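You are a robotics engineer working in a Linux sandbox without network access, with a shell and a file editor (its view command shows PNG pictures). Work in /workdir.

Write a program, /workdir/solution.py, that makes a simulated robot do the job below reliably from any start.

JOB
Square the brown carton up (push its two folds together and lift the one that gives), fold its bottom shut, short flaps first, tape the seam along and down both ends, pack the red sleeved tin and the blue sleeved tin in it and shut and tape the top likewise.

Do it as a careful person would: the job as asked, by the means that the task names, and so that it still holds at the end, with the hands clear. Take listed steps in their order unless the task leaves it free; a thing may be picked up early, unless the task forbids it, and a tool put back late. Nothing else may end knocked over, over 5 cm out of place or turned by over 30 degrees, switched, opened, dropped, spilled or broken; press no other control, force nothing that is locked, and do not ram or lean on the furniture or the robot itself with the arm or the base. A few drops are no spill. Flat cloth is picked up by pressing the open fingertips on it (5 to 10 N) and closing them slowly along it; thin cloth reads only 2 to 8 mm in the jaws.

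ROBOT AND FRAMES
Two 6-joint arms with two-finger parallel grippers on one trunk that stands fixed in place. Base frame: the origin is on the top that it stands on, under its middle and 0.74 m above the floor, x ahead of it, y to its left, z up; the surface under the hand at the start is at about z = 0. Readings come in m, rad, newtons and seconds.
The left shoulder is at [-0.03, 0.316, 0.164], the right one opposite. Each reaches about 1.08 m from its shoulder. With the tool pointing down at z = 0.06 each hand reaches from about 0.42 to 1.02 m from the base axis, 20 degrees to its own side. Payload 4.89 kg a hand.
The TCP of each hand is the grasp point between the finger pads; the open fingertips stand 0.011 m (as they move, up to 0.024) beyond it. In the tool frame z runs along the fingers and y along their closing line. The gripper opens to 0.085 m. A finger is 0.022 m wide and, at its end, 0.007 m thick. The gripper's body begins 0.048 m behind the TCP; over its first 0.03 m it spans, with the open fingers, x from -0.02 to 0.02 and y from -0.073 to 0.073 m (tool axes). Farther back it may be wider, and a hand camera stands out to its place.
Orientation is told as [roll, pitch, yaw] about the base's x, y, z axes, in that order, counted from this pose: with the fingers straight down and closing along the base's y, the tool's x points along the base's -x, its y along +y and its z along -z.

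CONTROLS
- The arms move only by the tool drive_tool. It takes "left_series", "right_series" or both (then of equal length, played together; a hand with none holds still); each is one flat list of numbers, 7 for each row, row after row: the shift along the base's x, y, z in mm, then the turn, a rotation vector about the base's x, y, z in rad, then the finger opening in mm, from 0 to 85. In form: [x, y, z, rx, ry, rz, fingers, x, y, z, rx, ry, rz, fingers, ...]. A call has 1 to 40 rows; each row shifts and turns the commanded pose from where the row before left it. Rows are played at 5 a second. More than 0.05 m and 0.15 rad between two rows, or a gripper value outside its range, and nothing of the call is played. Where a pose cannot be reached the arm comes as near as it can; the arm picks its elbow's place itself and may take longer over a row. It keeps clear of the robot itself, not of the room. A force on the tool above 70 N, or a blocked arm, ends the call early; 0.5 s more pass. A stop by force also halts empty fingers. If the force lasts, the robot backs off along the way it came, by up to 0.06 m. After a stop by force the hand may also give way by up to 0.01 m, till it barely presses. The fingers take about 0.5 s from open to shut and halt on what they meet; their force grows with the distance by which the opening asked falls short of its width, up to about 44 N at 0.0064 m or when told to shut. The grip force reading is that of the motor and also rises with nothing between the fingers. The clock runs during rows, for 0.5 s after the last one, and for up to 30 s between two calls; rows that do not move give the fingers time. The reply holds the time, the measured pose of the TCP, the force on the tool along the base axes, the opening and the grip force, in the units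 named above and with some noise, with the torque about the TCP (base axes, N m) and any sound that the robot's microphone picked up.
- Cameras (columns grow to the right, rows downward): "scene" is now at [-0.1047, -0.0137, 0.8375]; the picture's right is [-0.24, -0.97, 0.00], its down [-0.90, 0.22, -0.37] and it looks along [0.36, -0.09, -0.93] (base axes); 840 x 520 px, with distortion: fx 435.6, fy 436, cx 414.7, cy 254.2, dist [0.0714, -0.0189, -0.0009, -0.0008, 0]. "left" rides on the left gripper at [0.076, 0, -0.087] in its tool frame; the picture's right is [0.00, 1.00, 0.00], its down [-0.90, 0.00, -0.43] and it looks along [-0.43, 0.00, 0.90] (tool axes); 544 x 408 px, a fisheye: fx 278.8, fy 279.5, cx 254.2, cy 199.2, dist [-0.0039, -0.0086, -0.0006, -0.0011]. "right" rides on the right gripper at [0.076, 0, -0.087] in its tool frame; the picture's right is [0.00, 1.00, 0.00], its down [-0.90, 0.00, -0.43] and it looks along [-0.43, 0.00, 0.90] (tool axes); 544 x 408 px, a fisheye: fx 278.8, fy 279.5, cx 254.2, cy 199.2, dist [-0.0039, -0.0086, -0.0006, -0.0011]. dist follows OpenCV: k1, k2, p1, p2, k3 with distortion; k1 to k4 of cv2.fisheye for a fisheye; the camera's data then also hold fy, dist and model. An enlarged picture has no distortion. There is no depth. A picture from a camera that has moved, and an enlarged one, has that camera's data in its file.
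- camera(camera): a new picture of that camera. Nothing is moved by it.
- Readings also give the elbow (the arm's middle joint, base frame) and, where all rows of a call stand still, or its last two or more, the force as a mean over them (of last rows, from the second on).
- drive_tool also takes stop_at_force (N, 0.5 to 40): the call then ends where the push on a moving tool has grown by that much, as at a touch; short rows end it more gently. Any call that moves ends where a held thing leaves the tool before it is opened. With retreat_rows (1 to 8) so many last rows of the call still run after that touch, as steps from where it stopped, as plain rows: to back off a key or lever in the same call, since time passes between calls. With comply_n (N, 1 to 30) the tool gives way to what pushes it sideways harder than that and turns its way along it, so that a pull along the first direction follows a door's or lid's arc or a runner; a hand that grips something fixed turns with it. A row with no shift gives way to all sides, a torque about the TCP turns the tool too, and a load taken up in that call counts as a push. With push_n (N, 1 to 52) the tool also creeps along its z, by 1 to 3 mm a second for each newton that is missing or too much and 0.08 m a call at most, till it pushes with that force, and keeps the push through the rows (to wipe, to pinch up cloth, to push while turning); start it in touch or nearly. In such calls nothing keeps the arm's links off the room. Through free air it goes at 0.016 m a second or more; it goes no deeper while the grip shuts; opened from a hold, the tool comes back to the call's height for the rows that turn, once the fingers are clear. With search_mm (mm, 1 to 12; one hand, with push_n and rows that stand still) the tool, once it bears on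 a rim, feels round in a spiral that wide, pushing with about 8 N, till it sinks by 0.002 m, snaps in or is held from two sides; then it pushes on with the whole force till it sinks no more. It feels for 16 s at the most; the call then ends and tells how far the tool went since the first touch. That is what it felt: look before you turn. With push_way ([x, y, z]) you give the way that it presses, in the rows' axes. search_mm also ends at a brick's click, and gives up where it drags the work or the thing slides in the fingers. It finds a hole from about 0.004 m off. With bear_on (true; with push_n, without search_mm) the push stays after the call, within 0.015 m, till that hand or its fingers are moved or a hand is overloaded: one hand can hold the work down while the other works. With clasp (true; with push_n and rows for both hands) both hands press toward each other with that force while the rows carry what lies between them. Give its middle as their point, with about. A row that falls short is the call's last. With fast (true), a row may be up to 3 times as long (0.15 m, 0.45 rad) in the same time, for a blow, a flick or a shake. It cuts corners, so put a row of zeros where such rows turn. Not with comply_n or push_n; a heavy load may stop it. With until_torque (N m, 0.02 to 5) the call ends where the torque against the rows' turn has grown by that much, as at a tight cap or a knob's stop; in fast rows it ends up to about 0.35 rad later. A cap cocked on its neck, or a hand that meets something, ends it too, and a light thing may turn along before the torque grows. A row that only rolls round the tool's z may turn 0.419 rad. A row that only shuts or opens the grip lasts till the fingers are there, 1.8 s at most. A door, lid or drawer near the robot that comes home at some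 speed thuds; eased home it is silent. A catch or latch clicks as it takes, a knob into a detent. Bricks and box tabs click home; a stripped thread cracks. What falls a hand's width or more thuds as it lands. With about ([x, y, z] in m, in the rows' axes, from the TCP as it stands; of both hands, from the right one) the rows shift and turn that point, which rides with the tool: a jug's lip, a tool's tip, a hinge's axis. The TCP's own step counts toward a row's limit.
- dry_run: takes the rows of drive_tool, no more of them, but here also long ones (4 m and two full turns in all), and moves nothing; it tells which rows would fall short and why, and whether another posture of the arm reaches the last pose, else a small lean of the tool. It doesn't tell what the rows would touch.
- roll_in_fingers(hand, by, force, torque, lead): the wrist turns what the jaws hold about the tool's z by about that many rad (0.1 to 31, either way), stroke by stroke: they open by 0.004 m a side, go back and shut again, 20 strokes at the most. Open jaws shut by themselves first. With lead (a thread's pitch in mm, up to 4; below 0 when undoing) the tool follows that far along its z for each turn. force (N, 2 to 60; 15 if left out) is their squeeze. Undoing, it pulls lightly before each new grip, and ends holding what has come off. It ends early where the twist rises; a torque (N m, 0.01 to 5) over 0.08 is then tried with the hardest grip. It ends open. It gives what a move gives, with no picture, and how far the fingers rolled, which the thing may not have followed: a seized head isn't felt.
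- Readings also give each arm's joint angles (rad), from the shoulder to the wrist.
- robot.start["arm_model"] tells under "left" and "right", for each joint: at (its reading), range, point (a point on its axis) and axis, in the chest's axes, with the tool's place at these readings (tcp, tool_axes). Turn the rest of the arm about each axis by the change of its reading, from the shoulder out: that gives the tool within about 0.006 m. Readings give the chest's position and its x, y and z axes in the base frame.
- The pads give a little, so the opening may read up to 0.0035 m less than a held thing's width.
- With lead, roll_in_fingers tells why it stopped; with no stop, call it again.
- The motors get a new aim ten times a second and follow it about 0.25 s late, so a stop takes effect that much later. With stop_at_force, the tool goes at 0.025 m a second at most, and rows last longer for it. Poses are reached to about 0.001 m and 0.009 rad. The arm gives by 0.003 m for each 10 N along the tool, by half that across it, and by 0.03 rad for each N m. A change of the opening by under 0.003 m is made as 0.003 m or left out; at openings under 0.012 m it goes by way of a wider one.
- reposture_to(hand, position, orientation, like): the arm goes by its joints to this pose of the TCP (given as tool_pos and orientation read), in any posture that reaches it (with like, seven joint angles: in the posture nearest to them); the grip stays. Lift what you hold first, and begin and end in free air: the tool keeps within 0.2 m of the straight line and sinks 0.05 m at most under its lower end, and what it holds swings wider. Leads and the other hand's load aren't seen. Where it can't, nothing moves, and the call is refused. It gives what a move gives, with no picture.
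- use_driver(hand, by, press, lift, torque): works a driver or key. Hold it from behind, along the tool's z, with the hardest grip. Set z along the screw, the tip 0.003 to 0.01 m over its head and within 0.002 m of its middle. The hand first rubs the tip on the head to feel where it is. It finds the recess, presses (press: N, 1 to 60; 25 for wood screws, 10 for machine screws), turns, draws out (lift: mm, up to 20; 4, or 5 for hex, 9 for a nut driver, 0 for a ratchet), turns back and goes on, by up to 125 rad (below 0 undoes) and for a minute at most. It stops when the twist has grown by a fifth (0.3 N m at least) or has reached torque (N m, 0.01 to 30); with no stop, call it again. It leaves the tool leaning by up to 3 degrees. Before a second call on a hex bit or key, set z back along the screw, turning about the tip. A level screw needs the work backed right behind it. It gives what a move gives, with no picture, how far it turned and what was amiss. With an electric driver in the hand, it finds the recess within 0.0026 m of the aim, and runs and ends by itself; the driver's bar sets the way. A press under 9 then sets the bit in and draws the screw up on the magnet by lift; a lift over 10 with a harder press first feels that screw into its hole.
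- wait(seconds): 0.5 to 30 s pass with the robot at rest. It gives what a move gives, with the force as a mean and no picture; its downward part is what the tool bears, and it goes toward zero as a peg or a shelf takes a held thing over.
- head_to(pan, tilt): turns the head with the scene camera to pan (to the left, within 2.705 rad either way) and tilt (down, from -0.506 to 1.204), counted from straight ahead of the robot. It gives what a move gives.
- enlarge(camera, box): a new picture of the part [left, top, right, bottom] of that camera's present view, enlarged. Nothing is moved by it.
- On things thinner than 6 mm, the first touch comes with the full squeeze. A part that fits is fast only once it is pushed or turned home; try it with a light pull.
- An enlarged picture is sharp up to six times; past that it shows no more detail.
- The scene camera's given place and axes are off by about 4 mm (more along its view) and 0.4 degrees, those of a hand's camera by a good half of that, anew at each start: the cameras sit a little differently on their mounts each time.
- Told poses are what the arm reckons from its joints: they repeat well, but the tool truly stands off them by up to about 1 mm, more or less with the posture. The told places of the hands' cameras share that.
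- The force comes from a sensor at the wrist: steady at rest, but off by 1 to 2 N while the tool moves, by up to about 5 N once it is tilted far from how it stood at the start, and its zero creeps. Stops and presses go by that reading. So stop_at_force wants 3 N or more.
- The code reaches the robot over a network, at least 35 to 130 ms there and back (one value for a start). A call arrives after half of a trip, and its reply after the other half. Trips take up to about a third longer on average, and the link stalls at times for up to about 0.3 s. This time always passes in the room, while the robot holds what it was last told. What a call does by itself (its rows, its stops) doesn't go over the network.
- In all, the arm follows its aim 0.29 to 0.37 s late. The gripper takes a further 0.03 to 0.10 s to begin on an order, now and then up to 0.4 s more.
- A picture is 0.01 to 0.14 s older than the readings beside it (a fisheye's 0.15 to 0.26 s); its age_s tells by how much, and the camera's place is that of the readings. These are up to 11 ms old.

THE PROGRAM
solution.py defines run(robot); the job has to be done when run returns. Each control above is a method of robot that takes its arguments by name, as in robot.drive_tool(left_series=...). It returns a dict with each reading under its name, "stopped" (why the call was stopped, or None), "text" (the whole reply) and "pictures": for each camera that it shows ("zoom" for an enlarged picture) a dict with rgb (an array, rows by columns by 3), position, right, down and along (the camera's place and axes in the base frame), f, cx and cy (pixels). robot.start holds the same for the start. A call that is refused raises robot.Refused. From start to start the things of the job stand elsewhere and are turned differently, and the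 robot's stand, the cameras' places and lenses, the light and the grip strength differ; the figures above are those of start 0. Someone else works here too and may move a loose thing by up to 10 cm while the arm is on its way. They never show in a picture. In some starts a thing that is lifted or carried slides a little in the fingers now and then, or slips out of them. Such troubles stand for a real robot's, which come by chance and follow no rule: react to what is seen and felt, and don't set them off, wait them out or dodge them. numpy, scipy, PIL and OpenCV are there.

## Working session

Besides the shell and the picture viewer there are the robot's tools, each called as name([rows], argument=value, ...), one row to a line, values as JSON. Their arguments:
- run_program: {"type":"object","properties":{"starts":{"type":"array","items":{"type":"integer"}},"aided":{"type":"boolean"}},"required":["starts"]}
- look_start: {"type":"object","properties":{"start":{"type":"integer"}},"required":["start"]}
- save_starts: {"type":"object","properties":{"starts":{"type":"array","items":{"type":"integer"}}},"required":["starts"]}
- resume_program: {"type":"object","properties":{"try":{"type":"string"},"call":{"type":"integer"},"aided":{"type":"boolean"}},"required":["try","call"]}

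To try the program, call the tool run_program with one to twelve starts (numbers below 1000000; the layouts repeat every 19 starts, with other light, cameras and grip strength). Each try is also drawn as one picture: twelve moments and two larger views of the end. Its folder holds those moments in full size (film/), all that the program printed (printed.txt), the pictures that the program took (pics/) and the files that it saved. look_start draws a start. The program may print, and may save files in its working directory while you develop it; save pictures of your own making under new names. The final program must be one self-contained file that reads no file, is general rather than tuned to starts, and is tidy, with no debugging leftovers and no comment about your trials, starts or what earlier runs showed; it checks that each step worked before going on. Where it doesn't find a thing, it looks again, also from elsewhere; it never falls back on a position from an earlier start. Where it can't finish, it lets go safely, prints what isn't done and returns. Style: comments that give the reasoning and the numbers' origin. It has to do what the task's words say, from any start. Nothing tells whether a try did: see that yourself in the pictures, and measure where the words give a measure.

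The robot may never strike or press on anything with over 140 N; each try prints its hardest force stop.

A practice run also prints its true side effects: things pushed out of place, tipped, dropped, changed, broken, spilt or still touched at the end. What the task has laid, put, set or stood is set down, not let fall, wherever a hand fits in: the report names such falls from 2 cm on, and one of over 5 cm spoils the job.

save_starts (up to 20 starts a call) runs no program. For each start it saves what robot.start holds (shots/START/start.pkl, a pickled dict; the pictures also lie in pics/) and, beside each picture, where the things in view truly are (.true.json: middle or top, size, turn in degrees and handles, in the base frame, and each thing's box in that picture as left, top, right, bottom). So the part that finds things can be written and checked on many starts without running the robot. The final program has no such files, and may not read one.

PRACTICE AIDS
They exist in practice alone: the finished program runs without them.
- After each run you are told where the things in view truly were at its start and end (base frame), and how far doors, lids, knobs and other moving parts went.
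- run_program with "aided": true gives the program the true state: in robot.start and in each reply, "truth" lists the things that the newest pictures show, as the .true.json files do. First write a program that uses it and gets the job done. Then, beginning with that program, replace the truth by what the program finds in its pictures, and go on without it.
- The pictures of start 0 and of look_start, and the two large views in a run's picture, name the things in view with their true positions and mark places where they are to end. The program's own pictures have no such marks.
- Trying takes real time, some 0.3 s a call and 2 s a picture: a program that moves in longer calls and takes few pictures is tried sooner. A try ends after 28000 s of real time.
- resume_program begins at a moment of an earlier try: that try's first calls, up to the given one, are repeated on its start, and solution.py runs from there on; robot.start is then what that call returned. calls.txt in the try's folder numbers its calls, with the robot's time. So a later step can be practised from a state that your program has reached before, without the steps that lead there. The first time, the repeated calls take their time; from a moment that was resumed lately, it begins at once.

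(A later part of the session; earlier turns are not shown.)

```bash
cd /workdir; cat > /tmp/q17.py <<'E'
import sys; sys.path.insert(0,'/workdir/dev')
from see import *
from itertools import product
j=job_at('088_start268',4); p=j.plan; X,Y,Z=S.X,S.Y,S.Z
def spreading(box,A,along):
    def moves(outward):
        found=[]
        for lean,aside,camera in product((20,10,30),(0,-30,A),(outward,-outward)):
            rotation=S.turn(Y,aside)@S.leaning(outward,lean,camera)
            inside,out=(box.ground()@S.touching(along*X+outward*far+Z*(box.top()+0.05),rotation,S.SHUT,outward) for far in (0.05 if abs(aside)<20 else 0.022,0.096))
            found.append(S.Move([S.raised(inside,0.06),inside,out,inside,S.raised(inside,0.06)]))
        return found
    with p.supposing(box=box.walls()): return j.cell.choose_pair(moves(Y),S.SHUT,moves(-Y),S.SHUT,'box')
s325=pickle.load(open('/tmp/s325.pkl','rb'))[0]
print(mm(j.folding_site),mm(s325))
for A,along in product((45,40,36),(0,-0.015,0.015,0.03)):
    o=[]
    for site,up in product((j.folding_site,s325),(0,1)):
      for d in ([0,0,0],[0.005,0,2],[-0.005,0,-2]):
        box=S.upside_down(S.shifted(site,np.array([d]))[0])
        if up: box=S.Box(box.frame@S.pose(0*Z,S.turn(X,180)),(-1,))
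        j.set_box(box)
        try: o.append(round(S.least_room(*spreading(box,A,along))*1000))
        except S.Trouble: o.append('x')
    print(A,along,o)
E
OMP_NUM_THREADS=1 python /tmp/q17.py; sed -n 8,20p src/b_arm.py; sed -n 85,122p src/b_arm.py; for r in 088_start249 088_start268 089_start287; do grep "spread" runs/$r/log.txt | cut -c1-260; done
```

```text
(370 -480 65.0) (370 -480 65.0)
45 0 [15, 8, 15, 16, 15, 18, 15, 8, 15, 16, 15, 18]
45 -0.015 [11, 14, 8, 11, 14, 8, 11, 14, 8, 11, 14, 8]
45 0.015 [21, 21, 21, 21, 21, 21, 21, 21, 21, 21, 21, 21]
45 0.03 [17, 17, 17, 21, 21, 21, 17, 17, 17, 21, 21, 21]
40 0 [5, 8, 7, 5, 8, 7, 5, 8, 7, 5, 8, 7]
40 -0.015 [11, 14, 8, 9, 12, 8, 11, 14, 8, 9, 12, 8]
40 0.015 [16, 14, 18, 17, 15, 19, 16, 14, 18, 17, 15, 19]
40 0.03 [19, 19, 19, 19, 19, 19, 19, 19, 19, 19, 19, 19]
36 0 [5, 8, 5, 5, 8, 2, 5, 8, 5, 5, 8, 2]
36 -0.015 [11, 14, 8, 9, 14, 4, 11, 14, 8, 9, 14, 4]
36 0.015 [10, 5, 12, 10, 5, 12, 10, 5, 12, 10, 5, 12]
36 0.03 [17, 17, 17, 17, 17, 17, 17, 17, 17, 17, 17, 17]
SHOULDER = np.array([0.06, -0.42, 0.164])
UPPER_ARM, FOREARM, SIDE_STEP, WRIST, HAND = 0.425, 0.392, 0.134, 0.1, 0.242
JOINT_LOW = np.array([-2.967, -1.658, 0.035, -1.152, 0.25, -3.054])   # 5th: off the wrist's singularity
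JOINT_HIGH = np.array([2.967, 1.955, 2.862, 4.765, 2.89, 3.054])
FOLDED_BACK = np.array([0.1, -0.8, 1.9, 1.6, 2.1, 0.0])   # out of the scene camera's view of the table
FOLDED_UP = np.array([0.1, -0.6, 1.4, 1.2, 2.1, 0.0])     # the same, for the part in front of its own base

# An arm as capsules: base, shoulder, upper arm, elbow, forearm, three wrist parts, the gripper's
# links, its fingertips, the camera and the block opposite it. Against the room each is a row of balls.
RADII = np.array([0.06, 0.06, 0.05, 0.055, 0.038, 0.04, 0.04, 0.04, 0.024, 0.012, 0.02, 0.026])
LINKS, FINGERS = 8, 9
BALL_COUNTS = [2, 2, 8, 3, 9, 4, 4, 4, 5, 4, 2, 1]
BALL_PART = np.repeat(np.arange(len(RADII)), BALL_COUNTS)
        cosine = (out ** 2 + up ** 2 - UPPER_ARM ** 2 - FOREARM ** 2) / (2 * UPPER_ARM * FOREARM)
        elbow = np.arccos(np.clip(cosine, -1, 1))
        lift = np.arctan2(out, up) - np.arctan2(FOREARM * np.sin(elbow), UPPER_ARM + FOREARM * np.cos(elbow))
        middle = (JOINT_LOW[3] + JOINT_HIGH[3]) / 2
        nod = middle + wrapped(lift + elbow - pitch - middle, 2 * np.pi)
        roll = np.arctan2(dot(np.cross(x, link), z), -dot(link, x))
        return np.stack([pan, lift, elbow, nod, bend, roll], -1), (radius > SIDE_STEP) & (np.abs(cosine) < 1)

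    def shape(self, joints, opening=OPEN):
        """The tool poses at these joint angles, and both ends of each capsule."""
        pan, lift, elbow, nod, bend, roll = (joints[..., k, None] for k in range(6))
        ahead = X * np.cos(pan) + Y * np.sin(pan)
        aside = np.cross(Z, ahead)
        upper = Z * np.cos(lift) + ahead * np.sin(lift)
        fore = Z * np.cos(lift + elbow) + ahead * np.sin(lift + elbow)
        pitch = lift + elbow - nod
        link = ahead * np.cos(pitch) - Z * np.sin(pitch)
        z = aside * np.cos(bend) - (Z * np.cos(pitch) + ahead * np.sin(pitch)) * np.sin(bend)
        x = -link * np.cos(roll) - np.cross(z, link) * np.sin(roll)
        base = SHOULDER + 0 * ahead
        knee = base + 0.007 * aside + UPPER_ARM * upper
        first = knee + FOREARM * fore
        second = first + (SIDE_STEP - 0.007) * aside
        third = second + WRIST * link
        tools = np.zeros(joints.shape[:-1] + (4, 4))
        tools[..., :3, :], tools[..., 3, 3] = np.stack([x, np.cross(z, x), z, third + HAND * z], -1), 1
        tip = opening / 2 + 0.003
        capsules = [(base - 0.1 * Z, base + 0.02 * Z), (base + 0.038 * aside, base + 0.158 * aside),
                    (base + 0.138 * aside, base + 0.138 * aside + 0.4 * upper),
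                    (knee + 0.02 * aside, knee + 0.14 * aside), (knee + 0.01 * fore, knee + 0.39 * fore),
                    (first - 0.02 * aside, first + 0.12 * aside), (second - 0.01 * link, second + 0.11 * link),
                    (third - 0.02 * z, third + 0.11 * z)]
        capsules += [(apply(tools, a), apply(tools, b)) for a, b in (
            ([0, -0.05, -0.05], [0, 0.05, -0.05]), ([0, -tip, 0.002], [0, tip, 0.002]),
            ([0.05, 0, -0.112], [0.083, 0, -0.1]), ([-0.04, 0, -0.103], [-0.04, 0, -0.103]))]
        starts, ends = (np.stack(points, -2) @ self.mirror[:3, :3] for points in zip(*capsules))
        return self.mirror @ tools @ self.mirror, starts, ends

107 spread_long_flaps:2334 t=383 |l p[333,-440,260] F[0.6,-0.4,-0.2] M[-0.02,0.07,-0.07] w0.0 |r p[412,-499,268] F[0.7,0.5,0.3] M[-0.1,0.09,0.0] w0.0 STOP stopped in row 8 (left hand): the force on the tool changed by as much as was asked; the c
  !!TROUBLE ("a move was stopped (stopped in row 8 (left hand): the force on the tool changed by as much as was asked; the commanded pose now lies on the row's line, as far along as the tool got)",) spread_long_flaps:2334 play:646 drive:563
119 spread_long_flaps:2334 t=421 |l p[331,-440,260] F[0.6,-0.6,-0.3] M[-0.01,0.1,-0.09] w0.0 |r p[409,-499,266] F[0.4,0.0,0.0] M[-0.02,0.08,-0.03] w0.0 STOP stopped in row 8 (left hand): the force on the tool changed by as much as was asked; the c
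  !!TROUBLE ("a move was stopped (stopped in row 8 (left hand): the force on the tool changed by as much as was asked; the commanded pose now lies on the row's line, as far along as the tool got)",) spread_long_flaps:2334 play:646 drive:563
131 spread_long_flaps:2334 t=458 |l p[329,-436,260] F[0.7,-0.3,-0.6] M[-0.03,0.12,-0.11] w0.0 |r p[408,-495,266] F[0.4,0.1,0.3] M[-0.04,0.07,0.0] w0.0 STOP stopped in row 8 (left hand): the force on the tool changed by as much as was asked; the c
  !!TROUBLE ("a move was stopped (stopped in row 8 (left hand): the force on the tool changed by as much as was asked; the commanded pose now lies on the row's line, as far along as the tool got)",) spread_long_flaps:2334 play:646 drive:563
386 spread_long_flaps:2334 t=1207 |l p[329,-440,187] F[-0.1,-0.3,0.3] M[0.03,0.09,-0.04] w0.0 |r p[408,-497,191] F[0.2,0.2,-0.2] M[-0.02,0.06,-0.01] w0.0 STOP stopped in row 8 (left hand): the force on the tool changed by as much as was asked; the c
  !!TROUBLE ("a move was stopped (stopped in row 8 (left hand): the force on the tool changed by as much as was asked; the commanded pose now lies on the row's line, as far along as the tool got)",) spread_long_flaps:2334 play:646 drive:563
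```

```bash
cd /workdir; cat >> /tmp/q17.py <<'E'
E
cat > /tmp/q18.py <<'E'
exec(open('/tmp/q17.py').read().split('s325=')[0])
prof=np.array([(0.008,-0.024,0.011),(0.016,0.015,0.011),(0.038,0.045,0.02),(0.061,0.075,0.02),(0.061,0.10,0.02)])
t=np.linspace(0,4,60); pr=np.array([np.interp(t,range(5),c) for c in prof.T]).T
pts=np.array([[sx*w,sy*y,-b] for y,b,w in pr for sx in(-1,0,1) for sy in(-1,1)])
def clear(box,tool):
    P=S.apply(S.inverse(box.ground())@tool,pts); e=box.top()-S.CARD+S.FLAP
    short=np.hypot(np.maximum(np.abs(np.abs(P[:,0])-0.102)-0.002,0),np.maximum(P[:,2]-(e-0.004),0)).min()
    lng=np.hypot(np.maximum(np.abs(np.abs(P[:,1])-0.075)-0.002,0),np.maximum(P[:,2]-e,0)).min()
    return round(short*1000),round(lng*1000)
for A,along in [(45,0),(45,-0.03),(45,-0.02),(40,-0.015),(40,-0.025),(36,-0.015),(36,0.03),(30,0.03),(30,0.04),(25,0.045),(20,0.05),(25,0.035)]:
    o=[]
    for d in ([0,0,0],[0.005,0,2],[-0.005,0,-2],[0,0.006,0],[0,-0.006,0]):
        box=S.upside_down(S.shifted(j.folding_site,np.array([d]))[0]); j.set_box(box)
        try:
            pair=spreading(box,A,along); o.append((round(S.least_room(*pair)*1000),[clear(box,m.poses[1]) for m in pair],[round(float(np.degrees(np.arctan2(*-(S.inverse(box.ground())@m.poses[1])[[0,2],2])))) for m in pair]))
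        except S.Trouble: o.append('x')
    print(A,along,*o)
E
OMP_NUM_THREADS=1 python /tmp/q18.py
```

```text
45 0 (15, [(3, 7), (72, 9)], [45, 0]) (8, [(3, 7), (76, 14)], [45, 0]) (15, [(3, 7), (72, 9)], [45, 0]) (17, [(3, 7), (72, 9)], [45, 0]) (12, [(3, 7), (72, 9)], [45, 0])
45 -0.03 (13, [(19, 7), (54, 14)], [45, 0]) (15, [(19, 25), (54, 14)], [45, 0]) (14, [(19, 7), (54, 14)], [45, 0]) (15, [(19, 7), (54, 14)], [45, 0]) (12, [(19, 25), (54, 14)], [45, 0])
45 -0.02 (13, [(12, 7), (61, 14)], [45, 0]) (16, [(12, 7), (61, 14)], [45, 0]) (10, [(12, 7), (61, 14)], [45, 0]) (11, [(12, 7), (61, 14)], [45, 0]) (15, [(12, 7), (61, 14)], [45, 0])
40 -0.015 (11, [(17, 12), (65, 14)], [40, 0]) (14, [(19, 28), (65, 14)], [40, 0]) (8, [(17, 12), (65, 14)], [40, 0]) (9, [(17, 12), (65, 14)], [40, 0]) (13, [(19, 28), (65, 14)], [40, 0])
40 -0.025 (12, [(24, 28), (57, 14)], [40, 0]) (16, [(24, 28), (57, 14)], [40, 0]) (9, [(24, 12), (57, 14)], [40, 0]) (10, [(24, 12), (57, 14)], [40, 0]) (13, [(24, 28), (57, 14)], [40, 0])
36 -0.015 (11, [(26, 32), (65, 14)], [36, 0]) (14, [(26, 32), (65, 14)], [36, 0]) (8, [(26, 32), (65, 14)], [36, 0]) (9, [(26, 32), (65, 14)], [36, 0]) (13, [(26, 32), (65, 14)], [36, 0])
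36 0.03 (17, [(11, 18), (50, 9)], [36, 0]) (17, [(11, 18), (50, 9)], [36, 0]) (17, [(11, 18), (50, 9)], [36, 0]) (17, [(11, 18), (50, 9)], [36, 0]) (17, [(11, 18), (50, 9)], [36, 0])
30 0.03 (5, [(19, 23), (45, 23)], [30, -30]) (3, [(19, 23), (45, 23)], [30, -30]) (6, [(19, 23), (45, 23)], [30, -30]) (7, [(19, 23), (45, 23)], [30, -30]) (3, [(19, 23), (45, 23)], [30, -30])
30 0.04 (12, [(15, 23), (52, 23)], [30, -30]) (10, [(15, 23), (52, 23)], [30, -30]) (12, [(15, 23), (52, 23)], [30, -30]) (13, [(15, 23), (52, 23)], [30, -30]) (10, [(15, 23), (52, 23)], [30, -30])
25 0.045 (7, [(19, 27), (48, 23)], [25, -30]) (2, [(19, 27), (48, 23)], [25, -30]) (10, [(19, 27), (48, 23)], [25, -30]) (10, [(19, 27), (48, 23)], [25, -30]) (3, [(19, 27), (48, 23)], [25, -30])
20 0.05 (7, [(23, 41), (36, 9)], [20, 0]) (7, [(23, 41), (36, 9)], [20, 0]) (7, [(23, 41), (36, 9)], [20, 0]) (7, [(23, 41), (36, 9)], [20, 0]) (7, [(23, 41), (36, 9)], [20, 0])
25 0.035 (3, [(25, 38), (48, 23)], [25, -30]) (3, [(25, 38), (48, 23)], [25, -30]) (2, [(23, 27), (48, 23)], [25, -30]) (2, [(23, 27), (48, 23)], [25, -30]) (3, [(25, 38), (48, 23)], [25, -30])
```

```bash
cd /workdir; cat > /tmp/e103.py <<'E'
exec(open('/tmp/ed1.py').read())
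sub('e_job.py','''        asides = (0, 15, -15) if self.worker is self.left else (0, -30, 45)   # there the left hand has to keep off the right arm
''','''        # In front of the right arm's base the left hand leans far aside to keep off that arm. A knuckle
        # then hangs as low as the flaps' edges, so the hand goes in farther from them.
        asides, along = ((0, 15, -15), 0) if self.worker is self.left else ((0, -30, 40), -0.025)
''')
sub('e_job.py','''                inside, out = (box.ground() @ touching(outward * far + Z * (box.top() + 0.05), rotation, SHUT, outward)
                               for far in (0.05 if abs(aside) < 20 else 0.022, 0.096))   # leant far aside, a knuckle hangs as low as the flap's edge
''','''                inside, out = (box.ground() @ touching(X * along + outward * far + Z * (box.top() + 0.05), rotation, SHUT, outward)
                               for far in (0.05 if abs(aside) < 20 else 0.022, 0.096))
''')
E
python /tmp/e103.py; diff -r /tmp/src_101 src; time sh dev/kall.sh 2 4; python dev/build.py final; rm -rf /tmp/src_102; cp -r src /tmp/src_102; python -m pyflakes solution.py 2>&1 | head; wc solution.py
```

```text
diff -r /tmp/src_101/b_arm.py src/b_arm.py
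318a319
>         missing = 0
320c321
<             missing = force - (unloaded - arm.force) @ direction
---
>             before, missing = missing, force - (unloaded - arm.force) @ direction
322a324,325
>             if before * missing < 0:   # it has overshot: the joints move in jerks, and full steps would hunt for ever
>                 give /= 2
324c327,328
<         raise Trouble(f"the {arm.side} hand found nothing to press on")
---
>         if (unloaded - arm.force) @ direction < 0.7 * force:   # the forces asked for have that much to spare
>             raise Trouble(f"the {arm.side} hand found nothing to press on")
diff -r /tmp/src_101/d_see.py src/d_see.py
267,273c267,277
<     if end:
<         line = [[end * OUTER[0], 0, box.top() - depth] for depth in sweep(0.008, 0.04, 0.004)]
<     else:
<         line = [[along, 0, box.top()] for along in sweep(-0.09, 0.09, 0.01)]
<     colours, seen = picture.sample(apply(box.ground(), np.array(line) + np.array([[0 * Y], [0.045 * Y], [-0.045 * Y]])), 0.002)
<     bare = (colours[1:].mean(0) - colours[0]) @ BLUE < 0.2   # the card beside it is bluer by about 0.5
<     return (bare & (seen.min(0) > 0.95)).mean() <= 0.25
---
>     start, way, length = ([end * OUTER[0], 0, box.top() - 0.008], -Z, 0.032) if end else ([-0.09, 0, box.top()], X, 0.18)
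> 
>     def blueness(length, asides):
>         points = [start + along * way + aside * Y for along, aside in product(sweep(0, length, 0.004), asides)]
>         colours, seen = picture.sample(apply(box.ground(), np.array(points)), 0.002)
>         return colours[seen > 0.95] @ BLUE
> 
>     # Fingers may hide much of the card beside the strip, so it is sampled widely. It is bluer than
>     # tape by about 0.5, and still by 0.15 where the tape shines.
>     card = blueness(max(length, 0.08), (-0.06, -0.045, -0.033, 0.033, 0.045, 0.06))
>     return not len(card) or (np.median(card) - blueness(length, [0]) < 0.15).sum() <= 1
diff -r /tmp/src_101/e_job.py src/e_job.py
463c463,465
<         asides = (0, 15, -15) if self.worker is self.left else (0, -30, 45)   # there the left hand has to keep off the right arm
---
>         # In front of the right arm's base the left hand leans far aside to keep off that arm. A knuckle
>         # then hangs as low as the flaps' edges, so the hand goes in farther from them.
>         asides, along = ((0, 15, -15), 0) if self.worker is self.left else ((0, -30, 40), -0.025)
469,470c471,472
<                 inside, out = (box.ground() @ touching(outward * far + Z * (box.top() + 0.05), rotation, SHUT, outward)
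<                                for far in (0.05 if abs(aside) < 20 else 0.022, 0.096))   # leant far aside, a knuckle hangs as low as the flap's edge
---
>                 inside, out = (box.ground() @ touching(X * along + outward * far + Z * (box.top() + 0.05), rotation, SHUT, outward)
>                                for far in (0.05 if abs(aside) < 20 else 0.022, 0.096))
2  OK sim 1119 cpu 81 n25 {'steer': 4}  W[0.37,-0.48,65.0] S[0.36,-0.51,-96.0,-0.61] T[0.39,-0.42,5.0]+1 39s ['gunway20', 'peek-1r'] {'it bottom up': 4, 'the box over': 6, ' short flaps': 6, 's long flaps': 6} [('tape the bottom', ['tape', 'fold_back'], (-0.001, 'w2-Oupper', 'left'))]
4  OK sim 878 cpu 34 n21   W[0.34,-0.07,45.0] S[0.33,-0.1,-90.0,-0.1] T[0.31,-0.08,5.0]+1 13s ['gunway51']  
python3.13: No module named pyflakes
  2591  18374 145138 solution.py
real	1m21.444s
user	1m53.519s
sys	0m1.857s
```

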